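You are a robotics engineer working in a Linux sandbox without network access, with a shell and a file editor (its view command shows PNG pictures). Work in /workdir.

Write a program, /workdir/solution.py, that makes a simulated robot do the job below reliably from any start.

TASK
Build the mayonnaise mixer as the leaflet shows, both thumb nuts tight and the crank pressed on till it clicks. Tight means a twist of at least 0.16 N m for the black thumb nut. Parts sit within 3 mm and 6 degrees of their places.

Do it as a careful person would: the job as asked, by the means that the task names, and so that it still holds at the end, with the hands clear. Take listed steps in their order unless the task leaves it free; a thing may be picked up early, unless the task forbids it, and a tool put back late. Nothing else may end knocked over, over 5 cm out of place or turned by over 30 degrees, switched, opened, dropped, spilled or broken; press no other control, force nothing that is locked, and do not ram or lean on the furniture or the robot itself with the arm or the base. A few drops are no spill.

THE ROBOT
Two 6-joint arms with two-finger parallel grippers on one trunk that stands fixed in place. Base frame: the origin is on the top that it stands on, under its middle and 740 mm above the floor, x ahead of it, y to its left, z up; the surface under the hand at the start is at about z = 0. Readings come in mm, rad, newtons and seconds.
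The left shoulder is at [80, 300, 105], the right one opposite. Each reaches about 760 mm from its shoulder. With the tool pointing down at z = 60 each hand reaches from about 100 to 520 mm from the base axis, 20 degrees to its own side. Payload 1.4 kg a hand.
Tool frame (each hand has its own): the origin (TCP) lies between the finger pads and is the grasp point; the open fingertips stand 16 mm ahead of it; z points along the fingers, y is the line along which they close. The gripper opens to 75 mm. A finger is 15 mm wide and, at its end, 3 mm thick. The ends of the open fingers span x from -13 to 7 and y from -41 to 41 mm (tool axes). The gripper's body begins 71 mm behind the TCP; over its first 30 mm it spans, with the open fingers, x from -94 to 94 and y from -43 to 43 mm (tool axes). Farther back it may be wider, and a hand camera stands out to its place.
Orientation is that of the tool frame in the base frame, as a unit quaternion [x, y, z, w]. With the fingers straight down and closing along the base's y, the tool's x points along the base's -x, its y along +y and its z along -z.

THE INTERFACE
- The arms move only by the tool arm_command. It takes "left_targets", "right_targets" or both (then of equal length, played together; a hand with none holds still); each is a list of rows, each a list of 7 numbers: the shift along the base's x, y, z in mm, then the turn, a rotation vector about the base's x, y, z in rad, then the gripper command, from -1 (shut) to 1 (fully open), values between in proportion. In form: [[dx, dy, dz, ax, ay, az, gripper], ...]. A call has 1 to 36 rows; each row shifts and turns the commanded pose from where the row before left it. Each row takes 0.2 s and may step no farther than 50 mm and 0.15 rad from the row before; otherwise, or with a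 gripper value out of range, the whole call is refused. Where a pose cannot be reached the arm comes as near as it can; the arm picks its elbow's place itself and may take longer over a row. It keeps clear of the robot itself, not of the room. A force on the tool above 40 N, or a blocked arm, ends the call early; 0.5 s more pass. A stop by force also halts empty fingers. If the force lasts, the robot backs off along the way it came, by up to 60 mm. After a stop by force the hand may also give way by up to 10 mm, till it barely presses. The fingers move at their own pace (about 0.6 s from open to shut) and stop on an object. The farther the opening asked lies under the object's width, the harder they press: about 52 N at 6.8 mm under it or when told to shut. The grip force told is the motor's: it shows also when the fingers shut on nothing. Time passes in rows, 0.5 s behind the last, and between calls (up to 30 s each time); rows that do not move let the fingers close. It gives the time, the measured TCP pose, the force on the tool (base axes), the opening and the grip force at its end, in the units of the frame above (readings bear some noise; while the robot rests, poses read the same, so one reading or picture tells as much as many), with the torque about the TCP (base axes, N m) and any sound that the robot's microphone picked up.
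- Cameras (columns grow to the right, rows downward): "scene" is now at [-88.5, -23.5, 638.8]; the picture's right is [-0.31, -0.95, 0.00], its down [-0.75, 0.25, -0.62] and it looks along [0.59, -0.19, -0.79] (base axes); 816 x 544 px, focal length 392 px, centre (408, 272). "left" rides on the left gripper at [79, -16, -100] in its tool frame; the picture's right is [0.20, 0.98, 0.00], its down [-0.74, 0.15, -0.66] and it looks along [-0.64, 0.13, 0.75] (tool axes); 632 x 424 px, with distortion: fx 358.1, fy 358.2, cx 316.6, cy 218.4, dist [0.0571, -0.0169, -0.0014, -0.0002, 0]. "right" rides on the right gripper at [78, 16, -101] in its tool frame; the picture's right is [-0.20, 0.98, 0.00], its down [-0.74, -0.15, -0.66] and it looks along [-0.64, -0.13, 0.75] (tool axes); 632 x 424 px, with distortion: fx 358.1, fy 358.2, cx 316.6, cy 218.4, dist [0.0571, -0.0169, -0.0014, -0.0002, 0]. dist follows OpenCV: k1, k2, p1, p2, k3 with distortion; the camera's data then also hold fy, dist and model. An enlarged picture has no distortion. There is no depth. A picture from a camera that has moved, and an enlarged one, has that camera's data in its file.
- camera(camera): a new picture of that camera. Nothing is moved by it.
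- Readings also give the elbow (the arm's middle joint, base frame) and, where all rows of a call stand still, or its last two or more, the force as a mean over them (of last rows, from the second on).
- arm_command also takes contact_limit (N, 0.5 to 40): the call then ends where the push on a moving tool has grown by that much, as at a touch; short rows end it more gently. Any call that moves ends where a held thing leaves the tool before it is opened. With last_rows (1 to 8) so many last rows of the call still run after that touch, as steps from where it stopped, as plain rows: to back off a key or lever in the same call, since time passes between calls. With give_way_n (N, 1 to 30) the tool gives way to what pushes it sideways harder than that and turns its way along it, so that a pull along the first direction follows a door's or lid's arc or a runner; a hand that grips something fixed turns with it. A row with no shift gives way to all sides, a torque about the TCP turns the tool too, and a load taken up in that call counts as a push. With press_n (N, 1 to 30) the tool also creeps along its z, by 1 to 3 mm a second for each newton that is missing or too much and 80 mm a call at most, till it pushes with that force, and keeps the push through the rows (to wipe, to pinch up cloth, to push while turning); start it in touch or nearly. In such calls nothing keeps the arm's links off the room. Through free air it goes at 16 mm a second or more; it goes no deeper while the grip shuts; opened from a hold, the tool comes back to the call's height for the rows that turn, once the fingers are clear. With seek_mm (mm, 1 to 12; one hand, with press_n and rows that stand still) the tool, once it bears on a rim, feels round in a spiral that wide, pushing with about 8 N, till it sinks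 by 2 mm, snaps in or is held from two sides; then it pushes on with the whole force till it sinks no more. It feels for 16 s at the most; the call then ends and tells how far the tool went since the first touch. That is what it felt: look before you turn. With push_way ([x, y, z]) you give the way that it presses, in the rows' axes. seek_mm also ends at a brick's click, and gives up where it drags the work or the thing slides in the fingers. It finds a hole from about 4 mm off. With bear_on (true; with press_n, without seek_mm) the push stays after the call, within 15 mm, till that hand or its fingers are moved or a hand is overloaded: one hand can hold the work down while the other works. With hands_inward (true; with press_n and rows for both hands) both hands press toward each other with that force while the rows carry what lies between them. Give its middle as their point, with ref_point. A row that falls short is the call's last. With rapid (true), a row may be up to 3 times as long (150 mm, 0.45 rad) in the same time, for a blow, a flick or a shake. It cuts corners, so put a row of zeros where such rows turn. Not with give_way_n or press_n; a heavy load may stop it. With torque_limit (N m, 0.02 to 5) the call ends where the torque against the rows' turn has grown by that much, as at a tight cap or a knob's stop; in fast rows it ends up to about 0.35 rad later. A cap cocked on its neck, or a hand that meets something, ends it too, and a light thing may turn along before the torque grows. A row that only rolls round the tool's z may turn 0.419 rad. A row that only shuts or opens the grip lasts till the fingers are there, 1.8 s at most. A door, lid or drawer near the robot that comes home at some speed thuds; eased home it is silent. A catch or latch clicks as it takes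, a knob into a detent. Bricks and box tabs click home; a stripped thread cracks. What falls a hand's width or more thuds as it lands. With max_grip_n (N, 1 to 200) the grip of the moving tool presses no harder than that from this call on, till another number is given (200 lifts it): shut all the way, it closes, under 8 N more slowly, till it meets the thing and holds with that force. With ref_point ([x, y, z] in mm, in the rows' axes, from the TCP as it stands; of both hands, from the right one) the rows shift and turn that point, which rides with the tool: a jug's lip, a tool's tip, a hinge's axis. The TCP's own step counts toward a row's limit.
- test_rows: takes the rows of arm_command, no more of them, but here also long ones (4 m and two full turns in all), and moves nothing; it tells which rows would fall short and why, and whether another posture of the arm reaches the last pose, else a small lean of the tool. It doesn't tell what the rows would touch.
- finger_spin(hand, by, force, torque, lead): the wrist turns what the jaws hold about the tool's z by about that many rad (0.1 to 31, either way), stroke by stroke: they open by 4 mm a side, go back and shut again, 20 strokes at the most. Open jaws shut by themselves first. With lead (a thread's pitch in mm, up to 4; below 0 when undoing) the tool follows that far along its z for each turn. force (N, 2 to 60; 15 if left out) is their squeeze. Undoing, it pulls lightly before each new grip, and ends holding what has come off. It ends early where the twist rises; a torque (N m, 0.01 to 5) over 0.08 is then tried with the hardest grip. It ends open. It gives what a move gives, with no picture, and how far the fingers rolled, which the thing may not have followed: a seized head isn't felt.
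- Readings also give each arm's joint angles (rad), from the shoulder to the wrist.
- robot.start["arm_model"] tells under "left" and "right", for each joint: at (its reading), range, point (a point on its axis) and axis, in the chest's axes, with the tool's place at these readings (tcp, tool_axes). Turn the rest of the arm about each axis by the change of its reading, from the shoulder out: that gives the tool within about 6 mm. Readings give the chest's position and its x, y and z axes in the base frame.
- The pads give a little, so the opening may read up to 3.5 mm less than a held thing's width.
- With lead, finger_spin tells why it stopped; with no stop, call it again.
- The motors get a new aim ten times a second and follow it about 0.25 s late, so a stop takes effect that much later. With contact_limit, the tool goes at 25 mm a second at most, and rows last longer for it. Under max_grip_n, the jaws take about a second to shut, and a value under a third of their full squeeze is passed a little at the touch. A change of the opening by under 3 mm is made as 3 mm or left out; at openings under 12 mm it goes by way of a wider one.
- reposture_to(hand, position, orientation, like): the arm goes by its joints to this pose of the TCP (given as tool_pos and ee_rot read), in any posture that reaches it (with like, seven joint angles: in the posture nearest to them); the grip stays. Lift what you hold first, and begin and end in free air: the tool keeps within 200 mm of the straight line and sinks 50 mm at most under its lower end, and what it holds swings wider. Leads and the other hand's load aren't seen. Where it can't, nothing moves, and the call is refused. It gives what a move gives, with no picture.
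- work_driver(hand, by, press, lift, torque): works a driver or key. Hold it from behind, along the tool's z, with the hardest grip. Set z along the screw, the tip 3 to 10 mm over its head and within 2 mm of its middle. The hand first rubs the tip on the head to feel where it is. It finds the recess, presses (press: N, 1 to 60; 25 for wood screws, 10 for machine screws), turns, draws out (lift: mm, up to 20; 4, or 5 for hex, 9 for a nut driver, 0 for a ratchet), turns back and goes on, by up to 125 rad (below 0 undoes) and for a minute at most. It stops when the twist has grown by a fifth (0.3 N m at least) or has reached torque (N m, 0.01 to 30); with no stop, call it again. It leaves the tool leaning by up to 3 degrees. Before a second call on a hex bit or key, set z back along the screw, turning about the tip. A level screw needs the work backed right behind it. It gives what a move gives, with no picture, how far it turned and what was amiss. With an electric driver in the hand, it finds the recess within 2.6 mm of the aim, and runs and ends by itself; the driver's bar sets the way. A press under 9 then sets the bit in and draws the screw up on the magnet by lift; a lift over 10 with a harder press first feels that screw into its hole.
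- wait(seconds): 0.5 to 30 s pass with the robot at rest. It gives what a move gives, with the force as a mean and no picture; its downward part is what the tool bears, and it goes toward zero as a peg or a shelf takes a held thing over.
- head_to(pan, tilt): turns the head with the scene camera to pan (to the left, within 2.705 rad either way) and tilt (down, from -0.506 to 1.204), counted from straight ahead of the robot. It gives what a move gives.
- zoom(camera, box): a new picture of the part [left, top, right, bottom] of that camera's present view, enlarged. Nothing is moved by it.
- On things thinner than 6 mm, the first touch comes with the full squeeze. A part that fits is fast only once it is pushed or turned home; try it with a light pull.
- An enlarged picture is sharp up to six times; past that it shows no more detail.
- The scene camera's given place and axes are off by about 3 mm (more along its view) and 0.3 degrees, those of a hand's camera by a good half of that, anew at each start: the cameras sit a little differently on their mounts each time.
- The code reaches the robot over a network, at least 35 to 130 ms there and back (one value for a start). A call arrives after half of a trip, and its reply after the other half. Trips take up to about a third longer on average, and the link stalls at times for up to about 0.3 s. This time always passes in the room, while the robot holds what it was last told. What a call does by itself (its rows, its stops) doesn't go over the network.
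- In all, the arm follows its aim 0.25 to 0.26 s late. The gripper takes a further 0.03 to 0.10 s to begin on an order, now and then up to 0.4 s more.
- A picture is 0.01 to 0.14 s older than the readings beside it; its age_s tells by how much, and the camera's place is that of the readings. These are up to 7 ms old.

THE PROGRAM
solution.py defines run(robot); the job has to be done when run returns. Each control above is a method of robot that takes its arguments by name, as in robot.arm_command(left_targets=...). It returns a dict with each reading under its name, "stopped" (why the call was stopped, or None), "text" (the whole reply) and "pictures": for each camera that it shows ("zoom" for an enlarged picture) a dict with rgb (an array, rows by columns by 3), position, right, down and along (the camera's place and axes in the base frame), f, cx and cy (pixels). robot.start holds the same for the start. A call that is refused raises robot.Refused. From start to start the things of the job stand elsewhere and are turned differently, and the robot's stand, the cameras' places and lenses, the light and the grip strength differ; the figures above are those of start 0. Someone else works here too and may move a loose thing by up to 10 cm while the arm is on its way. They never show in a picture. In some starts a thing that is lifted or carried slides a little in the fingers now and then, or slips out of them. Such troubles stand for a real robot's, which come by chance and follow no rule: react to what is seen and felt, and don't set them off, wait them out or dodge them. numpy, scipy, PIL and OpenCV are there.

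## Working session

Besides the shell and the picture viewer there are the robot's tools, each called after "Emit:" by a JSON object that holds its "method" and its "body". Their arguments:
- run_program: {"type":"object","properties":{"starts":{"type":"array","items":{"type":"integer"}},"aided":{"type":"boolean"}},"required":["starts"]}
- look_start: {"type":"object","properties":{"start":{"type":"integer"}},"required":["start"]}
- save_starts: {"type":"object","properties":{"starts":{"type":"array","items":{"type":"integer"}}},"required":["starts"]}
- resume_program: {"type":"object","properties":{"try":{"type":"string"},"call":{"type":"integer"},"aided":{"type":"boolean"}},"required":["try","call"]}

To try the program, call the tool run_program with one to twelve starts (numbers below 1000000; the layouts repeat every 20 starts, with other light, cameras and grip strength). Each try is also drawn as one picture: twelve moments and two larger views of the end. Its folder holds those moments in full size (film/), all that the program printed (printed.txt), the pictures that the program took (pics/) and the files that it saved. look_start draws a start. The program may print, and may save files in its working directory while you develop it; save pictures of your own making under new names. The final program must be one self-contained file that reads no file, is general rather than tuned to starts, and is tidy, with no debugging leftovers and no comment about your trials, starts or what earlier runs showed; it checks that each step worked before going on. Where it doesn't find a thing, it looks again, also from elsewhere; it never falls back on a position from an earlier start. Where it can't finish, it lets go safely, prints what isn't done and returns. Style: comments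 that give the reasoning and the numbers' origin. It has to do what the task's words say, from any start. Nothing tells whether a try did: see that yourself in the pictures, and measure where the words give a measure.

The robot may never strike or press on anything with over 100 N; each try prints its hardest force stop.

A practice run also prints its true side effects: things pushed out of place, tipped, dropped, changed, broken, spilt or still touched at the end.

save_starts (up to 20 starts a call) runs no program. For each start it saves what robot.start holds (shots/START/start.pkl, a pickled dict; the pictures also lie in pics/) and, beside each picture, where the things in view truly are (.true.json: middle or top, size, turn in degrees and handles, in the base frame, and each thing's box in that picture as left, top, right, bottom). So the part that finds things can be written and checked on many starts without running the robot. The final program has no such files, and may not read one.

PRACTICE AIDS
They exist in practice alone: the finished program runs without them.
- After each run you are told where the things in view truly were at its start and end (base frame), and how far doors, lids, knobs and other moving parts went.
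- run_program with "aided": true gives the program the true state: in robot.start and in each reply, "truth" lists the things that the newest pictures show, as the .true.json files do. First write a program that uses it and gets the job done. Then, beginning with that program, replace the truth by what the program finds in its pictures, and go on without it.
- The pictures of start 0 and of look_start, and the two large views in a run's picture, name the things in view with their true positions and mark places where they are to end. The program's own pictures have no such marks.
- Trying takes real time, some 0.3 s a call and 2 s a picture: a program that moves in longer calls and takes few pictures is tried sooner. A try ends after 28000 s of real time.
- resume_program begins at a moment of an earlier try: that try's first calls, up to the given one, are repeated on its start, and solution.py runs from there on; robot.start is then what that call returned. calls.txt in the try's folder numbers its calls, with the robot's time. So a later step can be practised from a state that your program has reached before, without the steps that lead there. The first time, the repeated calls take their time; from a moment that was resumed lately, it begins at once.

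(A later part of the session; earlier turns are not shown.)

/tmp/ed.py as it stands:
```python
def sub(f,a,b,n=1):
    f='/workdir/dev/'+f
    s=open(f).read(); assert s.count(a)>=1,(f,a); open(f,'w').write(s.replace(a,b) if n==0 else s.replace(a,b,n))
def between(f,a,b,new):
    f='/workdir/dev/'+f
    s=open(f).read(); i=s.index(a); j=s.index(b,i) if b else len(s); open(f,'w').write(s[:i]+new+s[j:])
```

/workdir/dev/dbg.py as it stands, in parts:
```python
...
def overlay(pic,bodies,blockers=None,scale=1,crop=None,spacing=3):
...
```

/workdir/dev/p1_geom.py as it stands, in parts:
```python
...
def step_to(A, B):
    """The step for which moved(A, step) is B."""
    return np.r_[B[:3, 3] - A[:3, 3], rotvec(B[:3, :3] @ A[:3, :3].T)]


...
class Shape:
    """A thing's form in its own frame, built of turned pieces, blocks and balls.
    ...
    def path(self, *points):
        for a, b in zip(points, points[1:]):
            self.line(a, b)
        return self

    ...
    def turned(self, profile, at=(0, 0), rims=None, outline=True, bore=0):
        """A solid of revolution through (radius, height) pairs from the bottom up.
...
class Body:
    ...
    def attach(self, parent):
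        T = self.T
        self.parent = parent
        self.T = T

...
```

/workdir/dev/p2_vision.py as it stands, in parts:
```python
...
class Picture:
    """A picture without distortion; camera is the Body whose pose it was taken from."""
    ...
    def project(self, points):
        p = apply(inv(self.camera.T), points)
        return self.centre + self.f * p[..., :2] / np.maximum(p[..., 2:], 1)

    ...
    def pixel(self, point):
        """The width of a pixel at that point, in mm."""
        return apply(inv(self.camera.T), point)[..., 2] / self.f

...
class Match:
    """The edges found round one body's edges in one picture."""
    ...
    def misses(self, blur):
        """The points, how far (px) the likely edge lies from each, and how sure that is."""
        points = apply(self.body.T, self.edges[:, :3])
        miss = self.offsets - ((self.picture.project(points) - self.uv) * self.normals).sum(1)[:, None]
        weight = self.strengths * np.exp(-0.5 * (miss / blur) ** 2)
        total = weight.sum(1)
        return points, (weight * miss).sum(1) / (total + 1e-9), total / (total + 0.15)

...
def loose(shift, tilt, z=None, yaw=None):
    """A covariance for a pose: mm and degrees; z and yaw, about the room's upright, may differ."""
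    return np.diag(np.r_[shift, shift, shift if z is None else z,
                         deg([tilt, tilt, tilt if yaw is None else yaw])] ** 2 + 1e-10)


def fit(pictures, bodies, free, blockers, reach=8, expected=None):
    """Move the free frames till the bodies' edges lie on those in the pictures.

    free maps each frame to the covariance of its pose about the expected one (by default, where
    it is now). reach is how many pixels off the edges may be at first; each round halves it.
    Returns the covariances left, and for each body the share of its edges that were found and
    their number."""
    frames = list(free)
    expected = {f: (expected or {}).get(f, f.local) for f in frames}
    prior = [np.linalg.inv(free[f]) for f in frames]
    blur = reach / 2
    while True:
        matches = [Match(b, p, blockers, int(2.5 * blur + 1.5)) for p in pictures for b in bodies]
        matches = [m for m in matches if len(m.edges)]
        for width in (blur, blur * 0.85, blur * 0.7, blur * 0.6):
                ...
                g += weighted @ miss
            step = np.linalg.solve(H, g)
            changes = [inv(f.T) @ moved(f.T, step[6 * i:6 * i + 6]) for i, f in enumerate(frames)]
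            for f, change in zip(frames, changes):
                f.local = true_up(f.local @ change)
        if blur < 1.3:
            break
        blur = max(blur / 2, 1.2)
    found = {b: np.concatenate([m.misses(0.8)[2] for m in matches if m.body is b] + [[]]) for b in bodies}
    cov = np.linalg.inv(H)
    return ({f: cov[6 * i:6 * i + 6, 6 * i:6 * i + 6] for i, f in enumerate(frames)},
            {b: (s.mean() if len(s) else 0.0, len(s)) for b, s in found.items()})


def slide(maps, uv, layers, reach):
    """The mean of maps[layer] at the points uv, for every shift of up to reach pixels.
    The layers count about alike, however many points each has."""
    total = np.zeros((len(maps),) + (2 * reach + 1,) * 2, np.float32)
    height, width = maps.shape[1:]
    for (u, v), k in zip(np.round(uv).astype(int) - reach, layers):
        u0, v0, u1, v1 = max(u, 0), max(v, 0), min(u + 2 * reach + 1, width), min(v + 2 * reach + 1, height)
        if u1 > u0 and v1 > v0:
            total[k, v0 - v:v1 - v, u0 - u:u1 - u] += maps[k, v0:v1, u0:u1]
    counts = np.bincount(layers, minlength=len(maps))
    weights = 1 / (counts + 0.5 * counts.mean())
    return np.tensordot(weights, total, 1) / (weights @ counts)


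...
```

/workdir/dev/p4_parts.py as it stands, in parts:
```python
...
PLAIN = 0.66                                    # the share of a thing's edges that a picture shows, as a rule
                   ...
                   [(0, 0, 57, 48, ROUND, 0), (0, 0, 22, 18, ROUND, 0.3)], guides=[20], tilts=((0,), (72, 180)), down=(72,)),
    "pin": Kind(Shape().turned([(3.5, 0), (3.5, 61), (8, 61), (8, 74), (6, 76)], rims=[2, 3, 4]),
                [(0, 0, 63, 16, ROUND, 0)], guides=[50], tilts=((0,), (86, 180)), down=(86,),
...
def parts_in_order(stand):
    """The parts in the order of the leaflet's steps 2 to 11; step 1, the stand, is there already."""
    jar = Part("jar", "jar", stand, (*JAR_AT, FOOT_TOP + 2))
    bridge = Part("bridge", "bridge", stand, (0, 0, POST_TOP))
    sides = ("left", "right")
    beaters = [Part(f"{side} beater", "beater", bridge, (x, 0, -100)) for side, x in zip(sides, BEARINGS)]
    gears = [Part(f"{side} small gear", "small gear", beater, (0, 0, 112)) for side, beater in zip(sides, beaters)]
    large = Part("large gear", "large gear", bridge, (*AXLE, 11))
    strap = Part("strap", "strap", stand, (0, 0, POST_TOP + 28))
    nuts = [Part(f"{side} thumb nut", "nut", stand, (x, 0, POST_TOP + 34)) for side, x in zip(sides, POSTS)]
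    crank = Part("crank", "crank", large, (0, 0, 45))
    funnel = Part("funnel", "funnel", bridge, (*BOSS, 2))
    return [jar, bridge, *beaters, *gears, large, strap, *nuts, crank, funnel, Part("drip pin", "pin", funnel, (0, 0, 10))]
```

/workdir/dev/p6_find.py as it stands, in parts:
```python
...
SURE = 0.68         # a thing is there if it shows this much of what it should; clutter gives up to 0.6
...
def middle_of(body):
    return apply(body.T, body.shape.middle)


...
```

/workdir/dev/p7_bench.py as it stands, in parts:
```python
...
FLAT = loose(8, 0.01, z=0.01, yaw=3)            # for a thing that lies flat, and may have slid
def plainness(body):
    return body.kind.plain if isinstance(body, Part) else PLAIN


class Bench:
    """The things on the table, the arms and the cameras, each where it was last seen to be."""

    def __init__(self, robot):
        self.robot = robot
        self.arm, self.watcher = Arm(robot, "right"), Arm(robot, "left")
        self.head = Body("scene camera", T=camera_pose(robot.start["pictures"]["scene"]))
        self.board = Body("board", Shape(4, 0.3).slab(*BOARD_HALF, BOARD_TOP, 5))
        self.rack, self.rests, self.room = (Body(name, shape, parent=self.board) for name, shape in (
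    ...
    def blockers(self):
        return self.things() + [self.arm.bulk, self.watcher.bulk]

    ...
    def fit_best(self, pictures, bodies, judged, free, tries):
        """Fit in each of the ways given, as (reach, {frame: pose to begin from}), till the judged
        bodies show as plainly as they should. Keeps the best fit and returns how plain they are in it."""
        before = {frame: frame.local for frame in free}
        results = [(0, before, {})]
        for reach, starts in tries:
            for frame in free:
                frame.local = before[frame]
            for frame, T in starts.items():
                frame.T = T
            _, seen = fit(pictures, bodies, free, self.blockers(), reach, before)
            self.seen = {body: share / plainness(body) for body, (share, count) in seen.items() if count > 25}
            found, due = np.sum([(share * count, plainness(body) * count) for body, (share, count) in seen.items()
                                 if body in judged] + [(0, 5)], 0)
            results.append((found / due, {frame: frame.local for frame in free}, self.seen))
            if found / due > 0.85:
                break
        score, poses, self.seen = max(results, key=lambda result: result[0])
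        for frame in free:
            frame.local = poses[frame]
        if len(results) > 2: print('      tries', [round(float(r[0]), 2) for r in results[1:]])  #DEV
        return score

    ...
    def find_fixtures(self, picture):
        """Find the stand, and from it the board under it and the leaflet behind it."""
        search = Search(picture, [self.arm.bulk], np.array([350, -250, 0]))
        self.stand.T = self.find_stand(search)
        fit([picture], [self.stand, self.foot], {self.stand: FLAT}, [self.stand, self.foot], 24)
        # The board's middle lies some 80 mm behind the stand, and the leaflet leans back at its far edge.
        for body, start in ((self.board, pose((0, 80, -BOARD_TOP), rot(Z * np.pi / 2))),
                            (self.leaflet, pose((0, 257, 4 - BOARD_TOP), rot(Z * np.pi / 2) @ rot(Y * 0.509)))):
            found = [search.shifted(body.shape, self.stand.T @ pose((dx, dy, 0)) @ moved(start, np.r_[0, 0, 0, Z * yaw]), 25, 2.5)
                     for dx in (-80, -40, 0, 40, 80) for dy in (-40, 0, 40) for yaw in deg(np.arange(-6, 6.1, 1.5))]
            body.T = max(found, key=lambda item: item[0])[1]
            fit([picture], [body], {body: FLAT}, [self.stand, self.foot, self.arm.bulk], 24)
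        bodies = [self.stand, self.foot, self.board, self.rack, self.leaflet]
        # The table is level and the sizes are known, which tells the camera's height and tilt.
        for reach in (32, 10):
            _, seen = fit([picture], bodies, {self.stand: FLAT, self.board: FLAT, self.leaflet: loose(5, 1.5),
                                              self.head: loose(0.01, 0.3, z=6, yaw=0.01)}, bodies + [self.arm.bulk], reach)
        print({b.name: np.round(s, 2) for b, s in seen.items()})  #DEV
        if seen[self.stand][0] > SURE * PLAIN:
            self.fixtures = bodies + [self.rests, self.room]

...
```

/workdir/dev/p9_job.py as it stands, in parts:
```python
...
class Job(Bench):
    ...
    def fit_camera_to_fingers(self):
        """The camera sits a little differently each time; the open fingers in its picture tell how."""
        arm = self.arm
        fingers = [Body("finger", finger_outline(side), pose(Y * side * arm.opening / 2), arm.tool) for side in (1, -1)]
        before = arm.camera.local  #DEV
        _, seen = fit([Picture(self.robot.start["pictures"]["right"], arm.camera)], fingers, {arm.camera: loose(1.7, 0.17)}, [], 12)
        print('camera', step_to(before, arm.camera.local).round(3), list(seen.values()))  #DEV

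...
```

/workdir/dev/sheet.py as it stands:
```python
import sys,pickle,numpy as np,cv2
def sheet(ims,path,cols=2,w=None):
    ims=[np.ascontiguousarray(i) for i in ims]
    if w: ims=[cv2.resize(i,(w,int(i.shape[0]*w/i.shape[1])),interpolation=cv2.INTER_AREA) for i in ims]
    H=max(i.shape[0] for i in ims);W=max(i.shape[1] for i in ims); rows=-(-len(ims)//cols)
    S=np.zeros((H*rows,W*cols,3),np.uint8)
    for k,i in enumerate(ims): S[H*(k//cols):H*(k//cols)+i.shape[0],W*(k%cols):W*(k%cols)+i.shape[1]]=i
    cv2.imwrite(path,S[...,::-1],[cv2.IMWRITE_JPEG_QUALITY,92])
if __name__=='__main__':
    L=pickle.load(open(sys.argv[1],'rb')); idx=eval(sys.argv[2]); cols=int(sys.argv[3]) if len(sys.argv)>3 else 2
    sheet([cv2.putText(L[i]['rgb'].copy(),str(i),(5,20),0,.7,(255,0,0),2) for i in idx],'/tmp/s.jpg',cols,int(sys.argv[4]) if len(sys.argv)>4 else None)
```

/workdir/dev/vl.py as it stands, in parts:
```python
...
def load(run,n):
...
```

View /tmp/s.jpg

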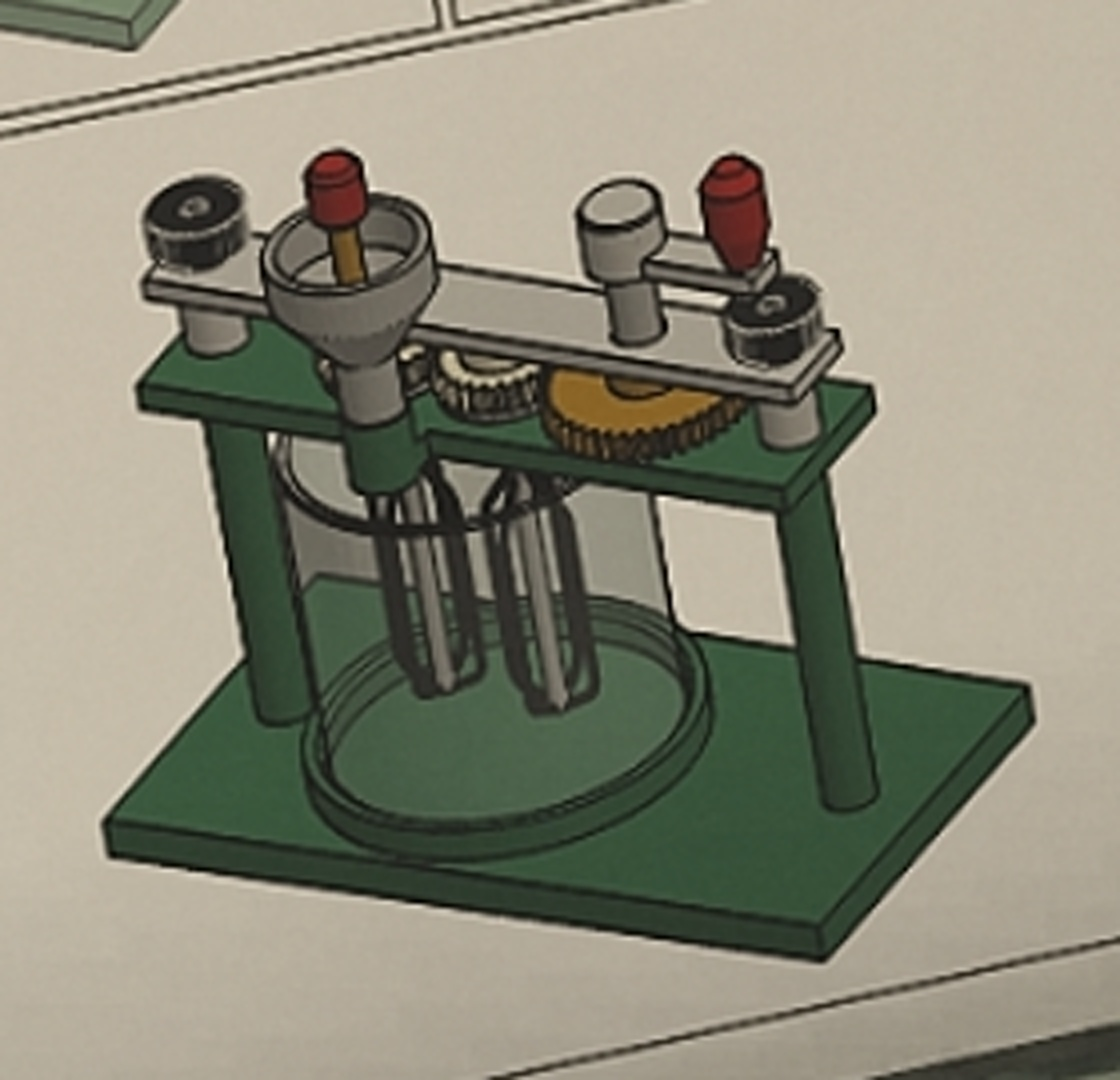

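```bash
cd /workdir/dev; cat vl.py dbg.py; grep -n "drip pin  call 820" -A75 ../runs/026_start1/printed.txt | cut -c1-190
```

```text
"""view looks: vl.py RUN n1,n2,.. [width]  -> /tmp/s.jpg"""
import sys,glob; sys.path.insert(0,'/workdir/dev')
from dbg import *
from p9_job import *
class R: pass
def load(run,n):
    f=glob.glob(f'/workdir/runs/{run if "_" in str(run) else "%03d_*"%int(run)}/looks/{int(n):03d}_*.pkl')[0]; d=pickle.load(open(f,'rb'))
    r=R(); r.start=pickle.load(open('/workdir/shots/0/start.pkl','rb')); b=Job(r)
    allb={x.name:x for x in [b.stand,b.foot,b.board,b.rack,b.leaflet,b.rests,b.room]+b.parts}
    bodies=[]
    for k,T in d['bodies'].items(): allb[k].parent=None
    for k,T in d['bodies'].items(): allb[k].T=T; bodies.append(allb[k])
    arms=[Body('arm',Shape().beads(bl),T,grow=1) for T,bl in d['arm']]
    pics=[Picture(dict(rgb=cv2.imdecode(p['jpg'],1),f=p['f'],cx=p['centre'][0]+.5,cy=p['centre'][1]+.5),Body(p['cam'],T=p['T'])) for p in d['pictures']]
    return d,allb,bodies,arms,pics
if __name__=='__main__':
    ims=[]; raw='raw' in sys.argv
    for n in sys.argv[2].split(','):
        n,_,which=n.partition(':')
        d,allb,bodies,arms,pics=load(sys.argv[1],n)
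        for i,p in enumerate(pics):
            if not which or str(i) in which: ims.append(cv2.putText(p.rgb.copy() if raw else overlay(p,bodies,bodies+arms,spacing=5),f'{n} {d["tag"]}',(5,20),0,.6,(255,255,0),2))
    sheet(ims,'/tmp/s.jpg',int(sys.argv[3]) if len(sys.argv)>3 else 2,int(sys.argv[4]) if len(sys.argv)>4 and sys.argv[4].isdigit() else None)
from p2_vision import *
from sheet import sheet
import pickle
np.set_printoptions(linewidth=200,suppress=True,precision=3)
def undist(P):
    if 'dist' not in P: return P
    K=np.array([[P['f'],0,P['cx']-.5],[0,P['fy'],P['cy']-.5],[0,0,1]]); K2=K.copy(); K2[1,1]=P['f']
    Q=dict(P); Q['rgb']=cv2.undistort(P['rgb'],K,np.array(P['dist'],float),None,K2); return Q
def overlay(pic,bodies,blockers=None,scale=1,crop=None,spacing=3):
    im=cv2.resize(pic.rgb,None,fx=scale,fy=scale,interpolation=cv2.INTER_CUBIC)
    for b in bodies:
        e=visible_edges(b,pic,bodies if blockers is None else blockers,spacing)
        if len(e):
            for u in (pic.project(apply(b.T,e[:,:3]))+.5)*scale-.5:
                cv2.circle(im,tuple(int(round(x*16)) for x in u),10,(255,0,255),-1,cv2.LINE_AA,4)
    if crop is not None: x0,y0,x1,y1=[max(int(c*scale),0) for c in crop]; im=im[y0:y1,x0:x1]
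    return im
def ground(pic,uv,z):
    d=pic.ray(uv); e=pic.camera.T[:3,3]; return e+d*(z-e[2])/d[2]
850:== drip pin  call 820  t 1432  real 1967
851-   grasp [-6.  2. 81.] [ 0.58 -0.16 -0.8 ] q [-0.42  0.34  1.64  0.52  1.47 -0.13]
852-    look 112 sure 1.09 hand [-2.2 -0.9 -0.9] offset [-0.1 -1.   1.2  0.5 -0.5 -3.5] {'drip pin': 1.12, 'stand': -1.0}
853-      part [ 0.1 -0.4 -0. ] [-0.1  0.1  0. ] at [ 498.4 -481.8   49.8]
854-      bring [ 1.5  0.8 -4.9] [ 0.1  0.7 -0.1]
855-      bring [-2.2 -0.2 -3.4] [-0.   0.7 -0. ]
856-      bring [ 0.5 -1.3  1.1] [-0.1 -0.1 -0.2]
857-      trim [ 0.5 -1.3  1.1] [-0.1 -0.1 -0.2]
858-      bring [ 13.9  -4.9 -17.3] [-0.1 -0.1 -0.2]
859-      bring [ 0.3 -0.2 -0.2] [-0.3 -0.  -0.2]
860-      trim [ 0.3 -0.2 -0.2] [-0.3 -0.  -0.2]
861-    look 113 sure 1.04 hand [-1.4 -2.3 -1. ] offset [-0.5 -1.   1.4  0.4 -0.5 -3.7] {'drip pin': 1.03, 'stand': -1.0}
862-      part [-0.1 -0.  -0. ] [-0.  0.  0.] at [ 498.4 -481.9   49.8]
863-      bring [1.6 2.1 0.7] [-0.3 -0.  -0. ]
864-      bring [ 0.1 -0.5  0.5] [-0.3  0.1 -0.1]
865-      trim [ 0.1 -0.5  0.5] [-0.3  0.1 -0.1]
866-      bring [ 12.9  -4.  -17. ] [-0.3  0.1 -0.1]
867-      bring [ 0.  -0.2 -0.5] [-0.   0.  -0.1]
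868-      trim [ 0.  -0.2 -0.5] [-0.   0.  -0.1]
869-   opening 14.3 16 56.5
870-    look 114 sure 1.09 hand [-0.4 -0.3 -0.4] offset [-0.6 -1.   1.5  0.3 -0.5 -3.7] {'drip pin': 1.19, 'stand': -1.0}
871-      part [-1.4 -0.5 -1.3] [-0.5 -0.2 -0.1] at [ 497.1 -481.    93.4]
872-    look 115 sure 1.07 hand [-0.7  1.   3.3] offset [ 0.1 -0.6  0.3  1.  -0.1 -3.7] {'drip pin': 0.81, 'funnel': 0.97, 'stand': 1.0}
873-      part [-0.  1.  3.] [-0.  -0.1  0.4] at [ 267.2 -237.   262. ]
874-== drip pin carried  call 836  t 1458  real 1989
875-      bring [ -1.4  -0.9 -19.9] [-0.2  0.6 -0. ]
876-      bring [-0.3  0.8  0.5] [-0.1 -0.3 -0.1]
877-      trim [-0.3  0.8  0.5] [-0.1 -0.3 -0.1]
878-    look 116 sure 1.07 hand [ 0.7  0.3 -0.6] offset [ 0.3 -0.5  0.5  0.8  0.1 -3.6] {'drip pin': 0.8, 'funnel': 0.98, 'stand': 1.05}
879-      part [ 0.8  0.2 -0.7] [-0.  0. -0.] at [ 267.2 -238.6  241.3]
880-    lined up? [-1.1  0.6  1.2] [-0.1 -0.3 -0. ]
881-      trim [-1.1  0.6  1.2] [-0.1 -0.3 -0. ]
882-      trim [-0.7  0.4  1.8] [-0.1 -0.4 -0.2]
883-      lower 47.4 [-0.9 -0.1] [1.8, -0.3, 2.9]
884-      lower 44.6 [-1.2 -0.6] [1.6, -0.1, 2.4]
885-      lower 35.8 [-1.1  1.2] [-0.3, 1.2, 2.1]
886-      lower 27.5 [-1.1  0.3] [1.3, 0.3, 0.9]
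887-      lower 18.8 [-1.   0.4] [1.0, 0.6, 2.1]
888-      lower 12.4 [-0.3  0.8] [1.0, -0.2, 4.1]
889-      lower 12.3 [0.5 0.8] [-2.1, -1.1, 7.4]
890-      lower 11.7 [0.8 1.4] [-2.2, -0.5, 8.3]
891-      wriggle 12 12.6
892-      lower 12.6 [1.4 1.1] [-2.3, -0.4, 7.9]
893-      lower 11.3 [1.4 0.6] [-1.4, -2.2, 7.9]
894-      lower 11.7 [0.3 0.8] [-2.3, -1.7, 7.5]
895-      lower 11.3 [0.9 0.9] [-3.0, -1.6, 6.8]
896-      seek None ['the right tool went since the first touch: [-0.8, 0.1, -2.0]']
897-    look 117 sure 1.03 hand [-1.   0.7  2.8] offset [ 0.1 -1.4  0.7  0.3 -0.3 -3.3] {'drip pin': 0.51, 'funnel': 0.98, 'stand': 1.01}
898-      part [-0.4  1.6  3.2] [ 1.2 -0.9  0.3] at [ 270.3 -237.7  203.6]
899-drip pin: the drip pin isn't where it was
900-== drip pin  call 860  t 1508  real 2084
901-      tries [0.5, 0.75, 0.86]
902-    look 118 sure 0.99 hand [0.  0.8 0.3] offset [ 0.9 -1.4  0.7  0.2  0.5 -3. ] {'drip pin': 0.95, 'stand': -1.0}
903-      part [-7.9 -1.   1.2] [-2.7 11.3  0.4] at [ 270.7 -239.   203. ]
904-   SHORT [ 0.037 -0.096  0.078 -0.179 -0.018  0.048] ["right joints allow a turn about the tool's z of: [2.094, -1.92]"]
905-      tries [0.74, 0.39, 0.39, 0.39, 0.39]
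906-    look 119 sure 0.74 hand [-0.5 -2.4 -0.1] offset [ 0.6 -1.3  0.5  0.3  0.7 -2.5] {'drip pin': 0.91, 'stand': -1.0}
907-      part [ 0.2 -2.5  0.3] [ 0.   2.1 -0.6] at [ 461.7 -490.9   51.5]
908-      bring [46.4  5.9 46.7] [ -4.3 -15.    3.7]
909-   SHORT [ 0.043 -0.128  0.073 -0.213 -0.014  0.067] ["right joints allow a turn about the tool's z of: [2.094, -1.92]"]
910-drip pin: something is in the hand's way
911-== drip pin  call 867  t 1524  real 2112
912-   SHORT [ 0.03  -0.098  0.074 -0.068  0.013  0.055] ["right joints allow a turn about the tool's z of: [2.094, -1.92]"]
913-   SHORT [ 0.032 -0.115  0.079 -0.105  0.013  0.055] ["right joints allow a turn about the tool's z of: [2.094, -1.92]"]
914-   SHORT [ 0.031 -0.119  0.086 -0.119  0.016  0.055] ["right joints allow a turn about the tool's z of: [2.094, -1.92]"]
915-   SHORT [ 0.019 -0.15   0.077 -0.064 -0.005  0.052] ["right joints allow a turn about the tool's z of: [2.269, -1.92]"]
916-      tries [0.37, 0.41, 1.0]
917-   drip pin 0.85 [ 358. -523.   18.] 87 True
918-   grasp [ 0. 11. 75.] [ 0.1   0.18 -0.98] q [-0.93  0.58  1.5   1.15  1.39  1.16]
919-   SHORT [ 1.226 -0.144  0.523 -0.255 -0.205  1.211] ['right hand out of reach, approached as far as the arm can: row 1 (row 1: joint 4 at its end (1 is at the shoulder); short by 12.0 m
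920-      tries [0.0, 0.0, 0.0]
921-    look 121 sure 0.00 hand [0. 0. 0.] offset [ 0.6 -1.3  0.5  0.3  0.7 -2.5] {'drip pin': -1.0, 'stand': -1.0}
922-      part [0. 0. 0.] [0. 0. 0.] at [ 357.9 -523.4   18.2]
923-drip pin: the drip pin isn't where it was
924-== drip pin  call 887  t 1544  real 2157
925-Traceback (most recent call last):
```

```bash
cd /workdir; grep -H -B3 -A4 "  seek " runs/0[12]*/printed.txt | grep -v "  part \[" | cut -c6-190 | sed 's/printed.txt//' | head -120; grep -l reposture runs/*/calls.txt
```

```text
025_start3/-      lower 13.9 [-1.   0.4] [-0.4, 2.3, 2.9]
025_start3/-      lower 14.1 [-1.2 -0.4] [1.0, 0.8, 3.4]
025_start3/-      lower 13.5 [-0.8 -0.9] [1.7, 0.3, 4.6]
025_start3/:      seek stopped in row 2 (right hand): it sank and bears again, or is held from two sides; the commanded pose is now the measured one ['the right tool went sin
025_start3/-      tries [0.81, 0.83, 0.83]
025_start3/-    look 20 sure 0.96 hand [ 0.4 -1.  -0.3] offset [ 1.  -0.   1.1  4.7  0.8 -1.4] {'crank': 1.07, 'large gear': 0.61, 'stand': 1.26}
025_start3/-      height 4.0

026_start1/-      lower 11.3 [1.4 0.6] [-1.4, -2.2, 7.9]
026_start1/-      lower 11.7 [0.3 0.8] [-2.3, -1.7, 7.5]
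026_start1/-      lower 11.3 [0.9 0.9] [-3.0, -1.6, 6.8]
026_start1/:      seek None ['the right tool went since the first touch: [-0.8, 0.1, -2.0]']
026_start1/-    look 117 sure 1.03 hand [-1.   0.7  2.8] offset [ 0.1 -1.4  0.7  0.3 -0.3 -3.3] {'drip pin': 0.51, 'funnel': 0.98, 'stand': 1.01}
026_start1/-drip pin: the drip pin isn't where it was
026_start1/-== drip pin  call 860  t 1508  real 2084

026_start2/-      lower 1.8 [0.1 0.2] [1.3, -1.5, 4.1]
026_start2/-      lower 2.0 [-0.3  0.3] [1.0, -1.7, 3.1]
026_start2/-      lower 1.5 [0.1 1. ] [1.7, -2.5, 4.8]
026_start2/:      seek None ['the right tool went since the first touch: [0.2, 0.1, -0.4]']
026_start2/-    look 62 sure 1.03 hand [-1.1  1.2  2. ] offset [-1.  -0.6 -0.   2.  -1.6 -2.9] {'strap': 0.98, 'stand': 0.85}
026_start2/-      height 2.3
026_start2/-   SHORT [-0.004 -0.022 -0.067  0.076 -0.04  -0.011] ["right joints allow a turn about the tool's z of: [0.698, -3.665]"]
```

```bash
cd /workdir; grep -B14 -A14 "  seek " runs/025_start3/printed.txt | cut -c1-220; echo; grep -B32 -A3 "  seek " runs/026_start2/printed.txt | cut -c1-190; grep -n "== crank carried" -A32 runs/026_start1/printed.txt | cut -c1-180
```

```text
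      trim [ 0.5 -0.2 -2.2] [-0.5  0.4 -0.2]
    look 18 sure 1.05 hand [-0.9 -0.5 -0.3] offset [ 1.  -0.5  1.3  4.3  0.2 -2.3] {'crank': 0.97, 'large gear': 0.98, 'stand': 1.29}
      part [-1.1 -0.4 -0.3] [-0.1  0.  -0. ] at [ 319.4 -289.6  231.2]
    lined up? [ 1.7 -0.1 -2. ] [-0.3  0.5 -0.2]
      bring [ 1.7 -0.1 -2. ] [-0.3  0.5 -0.2]
      bring [0.6 0.3 1.2] [-0.2 -0.2  0. ]
      trim [0.6 0.3 1.2] [-0.2 -0.2  0. ]
    look 19 sure 1.05 hand [0.  0.1 0.8] offset [ 1.  -0.3  1.   4.5  0.3 -2.2] {'crank': 0.96, 'large gear': 0.96, 'stand': 1.3}
      part [0.  0.2 0.8] [-0.1 -0.1 -0.2] at [ 320.8 -289.8  228.7]
    lined up? [0.5 0.1 0.3] [-0.1 -0.1  0.3]
      trim [0.5 0.1 0.3] [-0.1 -0.1  0.3]
      lower 13.9 [-1.   0.4] [-0.4, 2.3, 2.9]
      lower 14.1 [-1.2 -0.4] [1.0, 0.8, 3.4]
      lower 13.5 [-0.8 -0.9] [1.7, 0.3, 4.6]
      seek stopped in row 2 (right hand): it sank and bears again, or is held from two sides; the commanded pose is now the measured one ['the right tool went since the first touch: [-8.5, 1.7, -11.0]']
      tries [0.81, 0.83, 0.83]
    look 20 sure 0.96 hand [ 0.4 -1.  -0.3] offset [ 1.  -0.   1.1  4.7  0.8 -1.4] {'crank': 1.07, 'large gear': 0.61, 'stand': 1.26}
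      part [ 1.4 -2.7 -0.3] [2.7 2.2 2.4] at [ 315.6 -292.   219.6]
      height 4.0
   SHORT [ 0.001  0.021  0.023  0.086 -0.089  0.031] ["right joints allow a turn about the tool's z of: [0.698, -3.84]"]
      push 10 1.2 [0.5, -2.6, 5.4] head pan, tilt: [-0.45, 0.85] []
   SHORT [-0.003  0.028  0.045  0.122 -0.155  0.025] ["right joints allow a turn about the tool's z of: [0.698, -3.84]"]
      push 16 -2.7 [2.2, -0.9, 11.1] head pan, tilt: [-0.45, 0.85] []
   SHORT [-0.004  0.047  0.067  0.16  -0.218  0.016] ["right joints allow a turn about the tool's z of: [0.698, -3.84]"]
      push 22 -5.4 [1.3, -2.5, 18.0] head pan, tilt: [-0.45, 0.85] []
   SHORT [ 0.002  0.059  0.087  0.202 -0.276  0.02 ] ["right joints allow a turn about the tool's z of: [0.698, -3.84]", 'heard: snap']
   SOUND ['heard: snap']
      push 28 -9.1 [1.0, -1.3, 22.1] heard: snap []
   SHORT [ 0.001  0.07   0.113  0.232 -0.328  0.019] ["right joints allow a turn about the tool's z of: [0.698, -3.665]"]

      trim [-0.1  0.4  0.5] [-0.3  0.6  0.2]
      tries [0.83, 0.89]
    look 60 sure 1.09 hand [-0.2  1.8  0.4] offset [-0.9 -0.  -0.1  1.9 -1.  -3. ] {'strap': 0.9, 'stand': 0.9}
      part [ 0.1  1.2 -0.8] [-0.3 -0.   0. ] at [ 302.2 -259.   200.7]
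    lined up? [-0.1 -0.9  1.2] [-0.   0.7  0.1]
      trim [-0.1 -0.9  1.2] [-0.   0.7  0.1]
      trim [0.1 1.  2.4] [0.7 0.5 0.1]
      trim [0.2 0.3 2.3] [ 0.6  0.5 -0. ]
      lower 27.8 [ 0.2 -0.9] [1.9, -1.4, 0.8]
      lower 26.0 [-0.   0.1] [1.4, 0.4, 0.2]
      lower 24.1 [0.3 0.2] [2.7, -0.1, 0.7]
      lower 24.1 [-0.8 -0. ] [1.6, -0.6, 1.9]
      lower 21.0 [-0.5  0.4] [1.7, -0.9, 1.4]
      bring [-0.6  0.4  2. ] [ 0.5  0.9 -0.2]
      bring [-0.9 -0.9  0.8] [-0.2  0.1 -0.4]
      trim [-0.8 -0.9  0.8] [-0.2  0.1 -0.4]
      trim [-0.1  0.5  1.3] [ 0.2 -0.3  0. ]
    look 61 sure 1.08 hand [0.2 0.3 0.6] offset [-0.9 -0.1 -0.   1.8 -1.2 -3.1] {'strap': 0.94, 'stand': 0.81}
      part [0.2 0.2 0.4] [ 0.2 -0.2  0.1] at [ 302.4 -260.2  193. ]
    lined up? [-0.3  0.3  0.9] [ 0.  -0.  -0.2]
      trim [-0.3  0.3  0.9] [ 0.  -0.  -0.2]
      lower 19.7 [-0.7  1.3] [2.2, 0.0, 0.9]
      lower 18.2 [-0.4 -0.4] [2.0, -1.8, 1.0]
      lower 17.3 [-0.4  0.7] [2.4, -0.3, 1.1]
      lower 16.7 [-0.2 -0. ] [2.3, -1.0, 2.3]
      lower 9.3 [-0.5  0.1] [2.5, -0.9, 1.5]
      lower 6.2 [-0.8  0.1] [0.7, -0.8, 3.7]
      lower 2.5 [-0.2 -0.6] [0.5, -0.4, 3.9]
      lower 3.0 [-0.7  0.9] [1.4, 0.0, 2.6]
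      lower 1.8 [0.1 0.2] [1.3, -1.5, 4.1]
      lower 2.0 [-0.3  0.3] [1.0, -1.7, 3.1]
      lower 1.5 [0.1 1. ] [1.7, -2.5, 4.8]
      seek None ['the right tool went since the first touch: [0.2, 0.1, -0.4]']
    look 62 sure 1.03 hand [-1.1  1.2  2. ] offset [-1.  -0.6 -0.   2.  -1.6 -2.9] {'strap': 0.98, 'stand': 0.85}
      part [-1.2  1.5  2.6] [ 1.4 -1.1  0.4] at [ 302.2 -260.7  173.2]
      height 2.3
772:== crank carried  call 757  t 1352  real 1865
773-      bring [ -1.8  -2.5 -19.3] [0.4 1.9 0.3]
774-      bring [-0.6 -0.9  0.1] [-0.5  0.8 -0.3]
775-      trim [-0.6 -0.9  0.1] [-0.5  0.8 -0.3]
776-      trim [-0.3  1.5 -0.3] [-0.1  0.8 -0.3]
777-      trim [-0.4 -1.  -0.3] [-0.9  0.9 -0.2]
778-      trim [-0.1 -0.1  0.3] [-0.6  0.7 -0.2]
779-      tries [0.81, 0.9]
780-    look 103 sure 1.08 hand [ 0.6  1.2 -0.5] offset [ 0.  -0.5  0.5  0.7 -0.5 -3.7] {'crank': 0.88, 'large gear': 0.93, 'stand': -1.0}
781-      part [ 1.6  0.8 -1.6] [-1.5  1.  -0.5] at [ 323.2 -295.4  227. ]
782-    lined up? [-1.5 -1.1  1.9] [ 1.  -0.2  0.3]
783-      bring [-1.5 -1.1  1.9] [ 1.  -0.2  0.3]
784-      bring [-0.1 -0.1 -0.3] [-0.1  0.2 -0. ]
785-      trim [-0.1 -0.1 -0.3] [-0.1  0.2 -0. ]
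786-    look 104 sure 1.08 hand [-0.2 -0.4  0.1] offset [ 0.1 -0.6  0.6  0.7 -0.2 -3.5] {'crank': 0.91, 'large gear': 0.94, 'stand': -1.0}
787-      part [ 0.1 -0.8 -0.2] [-0.9 -0.1 -0.6] at [ 321.8 -297.3  229.2]
788-    lined up? [-0.3  0.7 -0.1] [0.9 0.4 0.4]
789-      trim [-0.3  0.7 -0.1] [0.9 0.4 0.4]
790-      trim [-0.3  0.  -0.7] [0.7 0.5 0.3]
791-      lower 13.3 [0.5 0. ] [1.4, 1.4, 2.7]
792-      lower 11.9 [ 1.  -0.7] [0.4, 1.2, 3.2]
793-      lower 8.4 [ 1.4 -0.8] [-0.5, 1.3, 2.0]
794-      lower 4.5 [ 1.7 -0.9] [0.0, 1.7, 2.0]
795-   SHORT [0.007 0.022 0.045 0.086 0.019 0.054] ["right joints allow a turn about the tool's z of: [1.92, -2.443]"]
796-      push 12 1.9 [0.1, -0.1, 8.6] False
797-   SHORT [0.007 0.036 0.078 0.147 0.02  0.049] ["right joints allow a turn about the tool's z of: [1.92, -2.443]"]
798-      push 20 -2.0 [1.1, 0.1, 17.4] False
799-   SHORT [0.007 0.06  0.096 0.193 0.02  0.046] ["right joints allow a turn about the tool's z of: [1.92, -2.443]"]
800-      push 26 -4.6 [1.5, 0.4, 20.8] False
801-   SHORT [0.007 0.071 0.119 0.226 0.015 0.049] ["right joints allow a turn about the tool's z of: [1.92, -2.443]", 'heard: snap']
802-   SOUND ['heard: snap']
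803-      push 31 -6.2 [0.6, 1.5, 27.4] True
804-    look 105 sure 1.03 hand [ 0.  -0.8 -0.1] offset [-0.2 -0.5  0.6  0.7 -0.4 -3.8] {'crank': 0.97, 'large gear': 0.92, 'stand': -1.0}
```

```bash
cd /workdir/dev; cat > /tmp/c.py <<'E'
import sys; sys.path.insert(0,'/workdir/dev')
from vl import *
ims=[]
for n in (113,116,117):
    d,allb,bodies,arms,pics=load('026_start1',n); pin=allb['drip pin']
    for p in pics:
        u,v=p.project(middle_of(pin)); r=55/p.pixel(middle_of(pin)); s=300/2/r
        im=overlay(p,[pin],bodies+arms,scale=s*1.4,crop=(u-r*.6,v-r,u+r*.6,v+r),spacing=4)
        ims.append(cv2.resize(im,(260,430)))
        m=Match(pin,p,bodies+arms,3); print(n,p.camera.name,len(m.edges),m.misses(.8)[2].mean().round(2),round(float(p.pixel(middle_of(pin))),2))
cv2.imwrite('/tmp/s.jpg',np.hstack(ims)[...,::-1])
E
python /tmp/c.py
```

```text
113 right camera 156 0.68 0.43
116 right camera 125 0.74 0.38
116 scene camera 85 0.66 0.29
116 left camera 106 0.2 0.3
117 right camera 76 0.49 0.38
117 scene camera 10 0.6 0.3
117 left camera 86 0.16 0.3
```

View /tmp/s.jpg

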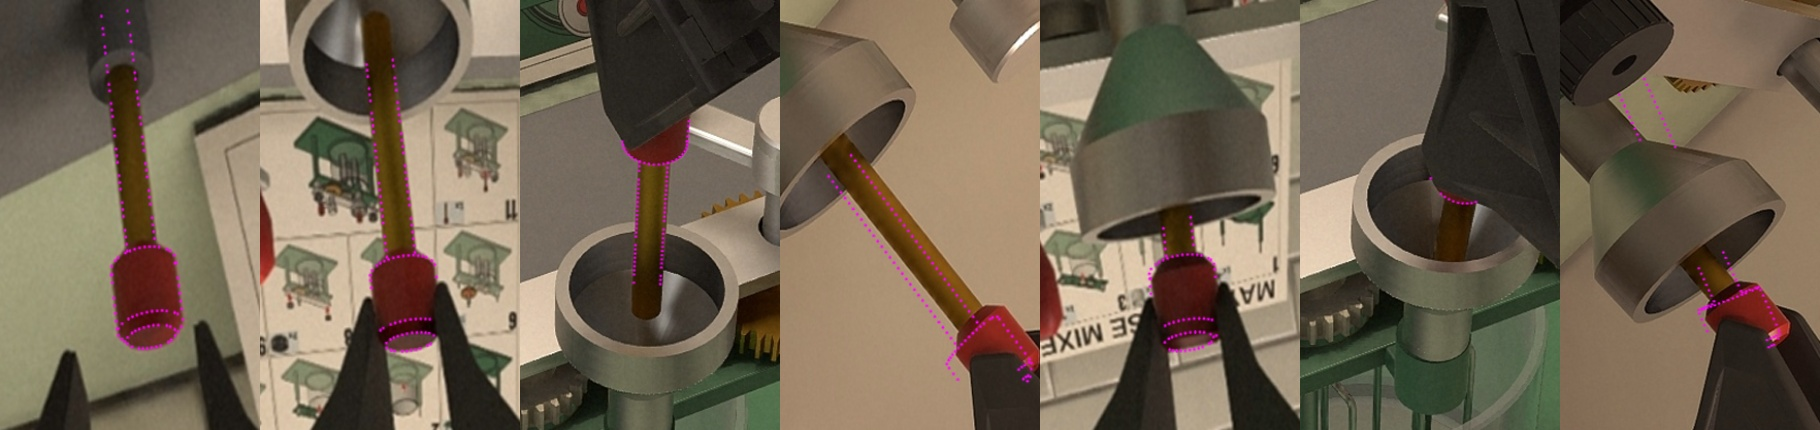

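```bash
cd /workdir/dev; cat > /tmp/e1.py <<'E'
exec(open('/tmp/ed.py').read())
# --- per-picture judgement
sub('p2_vision.py','''    Returns the covariances left, and for each body the share of its edges that were found and
    their number."""''','''    Returns for each body, and for each picture, how surely each of its edge points was found."""''')
between('p2_vision.py','    found = {b: np.concatenate([m.misses','\n\n\ndef slide','''    return {b: [m.misses(0.8)[2] for m in matches if m.body is b] for b in bodies}''')
sub('p7_bench.py','''            _, seen = fit(pictures, bodies, free, self.blockers(), reach, before)
            self.seen = {body: share / plainness(body) for body, (share, count) in seen.items() if count > 25}
            found, due = np.sum([(share * count, plainness(body) * count) for body, (share, count) in seen.items()
                                 if body in judged] + [(0, 5)], 0)
            results.append((found / due, {frame: frame.local for frame in free}, self.seen))
            if found / due > 0.85:
                break
''','''            found = fit(pictures, bodies, free, self.blockers(), reach, before)
            views = [(body, sure.sum(), plainness(body) * len(sure)) for body in bodies for sure in found[body]]
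            score = share([view for view in views if view[0] in judged])
            results.append((score, {frame: frame.local for frame in free},
                            {body: share([view for view in views if view[0] is body])
                             for body in bodies if sum(map(len, found[body])) > 25}))
            # Where one of several cameras disagrees, the fit is off along the others' line of sight.
            if score > 0.85 and (len(pictures) == 1 or all(sure > 0.6 * due - 5 for body, sure, due in views if body in judged)):
                break
''')
sub('p7_bench.py','''class Bench:''','''def share(views):
    """How much these views show of what they should; a few points alone count for little."""
    return sum(sure for _, sure, _ in views) / (sum(due for _, _, due in views) + 3)


class Bench:''')
sub('p7_bench.py','''            _, seen = fit([picture], bodies, {self.stand: FLAT, self.board: FLAT, self.leaflet: loose(5, 1.5),
                                              self.head: loose(0.01, 0.3, z=6, yaw=0.01)}, bodies + [self.arm.bulk], reach)
        print({b.name: np.round(s, 2) for b, s in seen.items()})  #DEV
        if seen[self.stand][0] > SURE * PLAIN:''','''            found = fit([picture], bodies, {self.stand: FLAT, self.board: FLAT, self.leaflet: loose(5, 1.5),
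                                            self.head: loose(0.01, 0.3, z=6, yaw=0.01)}, bodies + [self.arm.bulk], reach)
        print({b.name: [round(float(s.mean()), 2) for s in f] for b, f in found.items()})  #DEV
        if any(sure.mean() > SURE * PLAIN for sure in found[self.stand]):''')
sub('p9_job.py','''        _, seen = fit([Picture(''','''        fit([Picture(''')
sub('p9_job.py',''', list(seen.values()))  #DEV''',''')  #DEV''')
# --- pin
sub('p4_parts.py','''[(3.5, 0), (3.5, 61), (8, 61), (8, 74), (6, 76)], rims=[2, 3, 4])''','''[(3.5, 0), (3.5, 60.5), (6, 60.5), (8, 62.5), (8, 74), (6, 76)], rims=[3, 4, 5])''')
sub('p4_parts.py','funnel, (0, 0, 10))','funnel, (0, 0, 23))')
E
python /tmp/e1.py; grep -n "= fit(\| fit(" p*.py | cut -c1-120; cat > /tmp/c.py <<'E'
import sys; sys.path.insert(0,'/workdir/dev')
from vl import *
for prof,rims in (([(3.5, 0), (3.5, 61), (8, 61), (8, 74), (6, 76)],[2,3,4]),)+tuple(([(3.5, 0), (3.5, z-2), (r-2, z-2), (r, z), (r, 74), (r-2, 76)],rr) for z in (61,62,63) for r in (7.6,8) for rr in ([3,4,5],[2,3,4,5])):
  out=[]
  for n in (112,113,114,115,116):
    d,allb,bodies,arms,pics=load('026_start1',n); pin=allb['drip pin']; pin.shape=Shape().turned(prof,rims=rims)
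    f=fit(pics,[pin],{pin:loose(2,2)},bodies+arms,14); out+=[round(float(x.mean()),2) for x in f[pin]]
  print(prof[3],rims,out,np.mean(out).round(3))
E
python /tmp/c.py
```

```text
p2_vision.py:146:def fit(pictures, bodies, free, blockers, reach=8, expected=None):
p7_bench.py:72:            found = fit(pictures, bodies, free, self.blockers(), reach, before)
p7_bench.py:159:        fit([picture], [self.stand, self.foot], {self.stand: FLAT}, [self.stand, self.foot], 24)
p7_bench.py:166:            fit([picture], [body], {body: FLAT}, [self.stand, self.foot, self.arm.bulk], 24)
p7_bench.py:170:            found = fit([picture], bodies, {self.stand: FLAT, self.board: FLAT, self.leaflet: loose(5, 1
p7_bench.py:251:                fit([picture], [part], {part: doubt_at_rest(part)}, search.known, reach)
p9_job.py:63:        fit([Picture(self.robot.start["pictures"]["right"], arm.camera)], fingers, {arm.camera: loose(1.7, 
p9_job.py:90:        fit(pictures, self.things(), free, self.blockers(), 8)
(8, 74) [2, 3, 4] [0.73, 0.68, 0.77, 0.37, 0.52, 0.5, 0.6, 0.43, 0.41] 0.557
(7.6, 61) [3, 4, 5] [0.75, 0.69, 0.79, 0.44, 0.39, 0.48, 0.49, 0.51, 0.45] 0.554
(7.6, 61) [2, 3, 4, 5] [0.73, 0.69, 0.78, 0.51, 0.37, 0.42, 0.55, 0.44, 0.41] 0.544
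(8, 61) [3, 4, 5] [0.73, 0.68, 0.78, 0.44, 0.39, 0.48, 0.61, 0.43, 0.41] 0.55
(8, 61) [2, 3, 4, 5] [0.73, 0.68, 0.77, 0.57, 0.35, 0.44, 0.63, 0.41, 0.39] 0.552
(7.6, 62) [3, 4, 5] [0.73, 0.64, 0.74, 0.44, 0.41, 0.43, 0.51, 0.51, 0.43] 0.538
(7.6, 62) [2, 3, 4, 5] [0.7, 0.64, 0.72, 0.41, 0.43, 0.37, 0.47, 0.48, 0.41] 0.514
(8, 62) [3, 4, 5] [0.72, 0.64, 0.73, 0.48, 0.41, 0.4, 0.59, 0.43, 0.44] 0.538
(8, 62) [2, 3, 4, 5] [0.71, 0.64, 0.71, 0.42, 0.44, 0.39, 0.56, 0.41, 0.41] 0.521
(7.6, 63) [3, 4, 5] [0.67, 0.6, 0.72, 0.36, 0.46, 0.45, 0.45, 0.58, 0.37] 0.518
(7.6, 63) [2, 3, 4, 5] [0.62, 0.56, 0.66, 0.39, 0.44, 0.44, 0.41, 0.57, 0.42] 0.501
(8, 63) [3, 4, 5] [0.65, 0.6, 0.71, 0.45, 0.42, 0.4, 0.52, 0.5, 0.38] 0.514
(8, 63) [2, 3, 4, 5] [0.62, 0.57, 0.66, 0.43, 0.41, 0.42, 0.46, 0.49, 0.41] 0.497
```

```bash
cd /workdir/dev; python - <<'E'
exec(open('/tmp/ed.py').read())
sub('p4_parts.py','[(3.5, 0), (3.5, 60.5), (6, 60.5), (8, 62.5), (8, 74), (6, 76)]','[(3.5, 0), (3.5, 59), (6, 59), (7.9, 61), (7.9, 74), (6, 76)]')
E
cat > /tmp/c.py <<'E'
import sys; sys.path.insert(0,'/workdir/dev')
from vl import *
ims=[]
for n in (115,116):
  for reach in (6,14,30):
    d,allb,bodies,arms,pics=load('026_start1',n); pin=allb['drip pin']; pin.attach(pics[0].camera); T0=pin.T; C=[p.camera.T for p in pics]
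    f=fit(pics,bodies,{pin:loose(1.5,2),pics[0].camera:loose(1.5,.4),pics[1].camera:loose(.2,.02),pics[2].camera:loose(.3,.05),allb['funnel']:loose(.4,.5)},bodies+arms,reach)
    print(n,reach,{k:[round(float(x.mean()),2) for x in f[allb[k]]] for k in ('drip pin','funnel','strap')},step_to(T0,pin.T).round(2),[step_to(c,p.camera.T)[:3].round(1) for c,p in zip(C,pics)])
  for p in pics:
        u,v=p.project(middle_of(pin)); r=70/p.pixel(middle_of(pin)); s=300/2/r
        im=overlay(p,bodies,bodies+arms,scale=s*2,crop=(u-r*.6,v-r,u+r*.6,v+r),spacing=4)
        ims.append(cv2.resize(im,(310,520)))
cv2.imwrite('/tmp/s.jpg',np.hstack(ims)[...,::-1])
E
python /tmp/c.py
```

```text
115 6 {'drip pin': [0.73, 0.59, 0.28], 'funnel': [0.75, 0.81, 0.44], 'strap': [0.8, 0.69]} [-0.13 -0.04 -0.47 -0.    0.01 -0.  ] [array([ 0. , -0. , -0.1]), array([-0., -0.,  0.]), array([0. , 0.1, 0.1])]
115 14 {'drip pin': [0.63, 0.43, 0.45], 'funnel': [0.75, 0.81, 0.47], 'strap': [0.8, 0.68]} [ 1.73 -0.37 -1.01  0.    0.02  0.  ] [array([ 0.3, -0.7, -0.1]), array([0., 0., 0.]), array([-0. ,  0.1,  0. ])]
115 30 {'drip pin': [0.63, 0.44, 0.46], 'funnel': [0.74, 0.81, 0.47], 'strap': [0.8, 0.68]} [ 1.76 -0.38 -1.01 -0.    0.02  0.  ] [array([ 0.3, -0.7, -0.1]), array([0., 0., 0.]), array([-0. ,  0.1,  0. ])]
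116 6 {'drip pin': [0.75, 0.66, 0.23], 'funnel': [0.76, 0.81, 0.41], 'strap': [0.81, 0.8, 0.74]} [ 0.02  0.07 -0.13  0.    0.    0.  ] [array([ 0. , -0. , -0.1]), array([ 0., -0.,  0.]), array([0. , 0.1, 0. ])]
116 14 {'drip pin': [0.68, 0.47, 0.43], 'funnel': [0.76, 0.8, 0.45], 'strap': [0.8, 0.8, 0.74]} [ 0.83 -0.46 -0.68 -0.    0.02  0.  ] [array([ 0.2, -0.5,  0. ]), array([0., 0., 0.]), array([-0.1,  0.1,  0. ])]
116 30 {'drip pin': [0.68, 0.48, 0.44], 'funnel': [0.76, 0.8, 0.46], 'strap': [0.81, 0.8, 0.74]} [ 0.88 -0.47 -0.68 -0.    0.02  0.  ] [array([ 0.2, -0.5,  0. ]), array([0., 0., 0.]), array([-0.1,  0.1,  0. ])]
```

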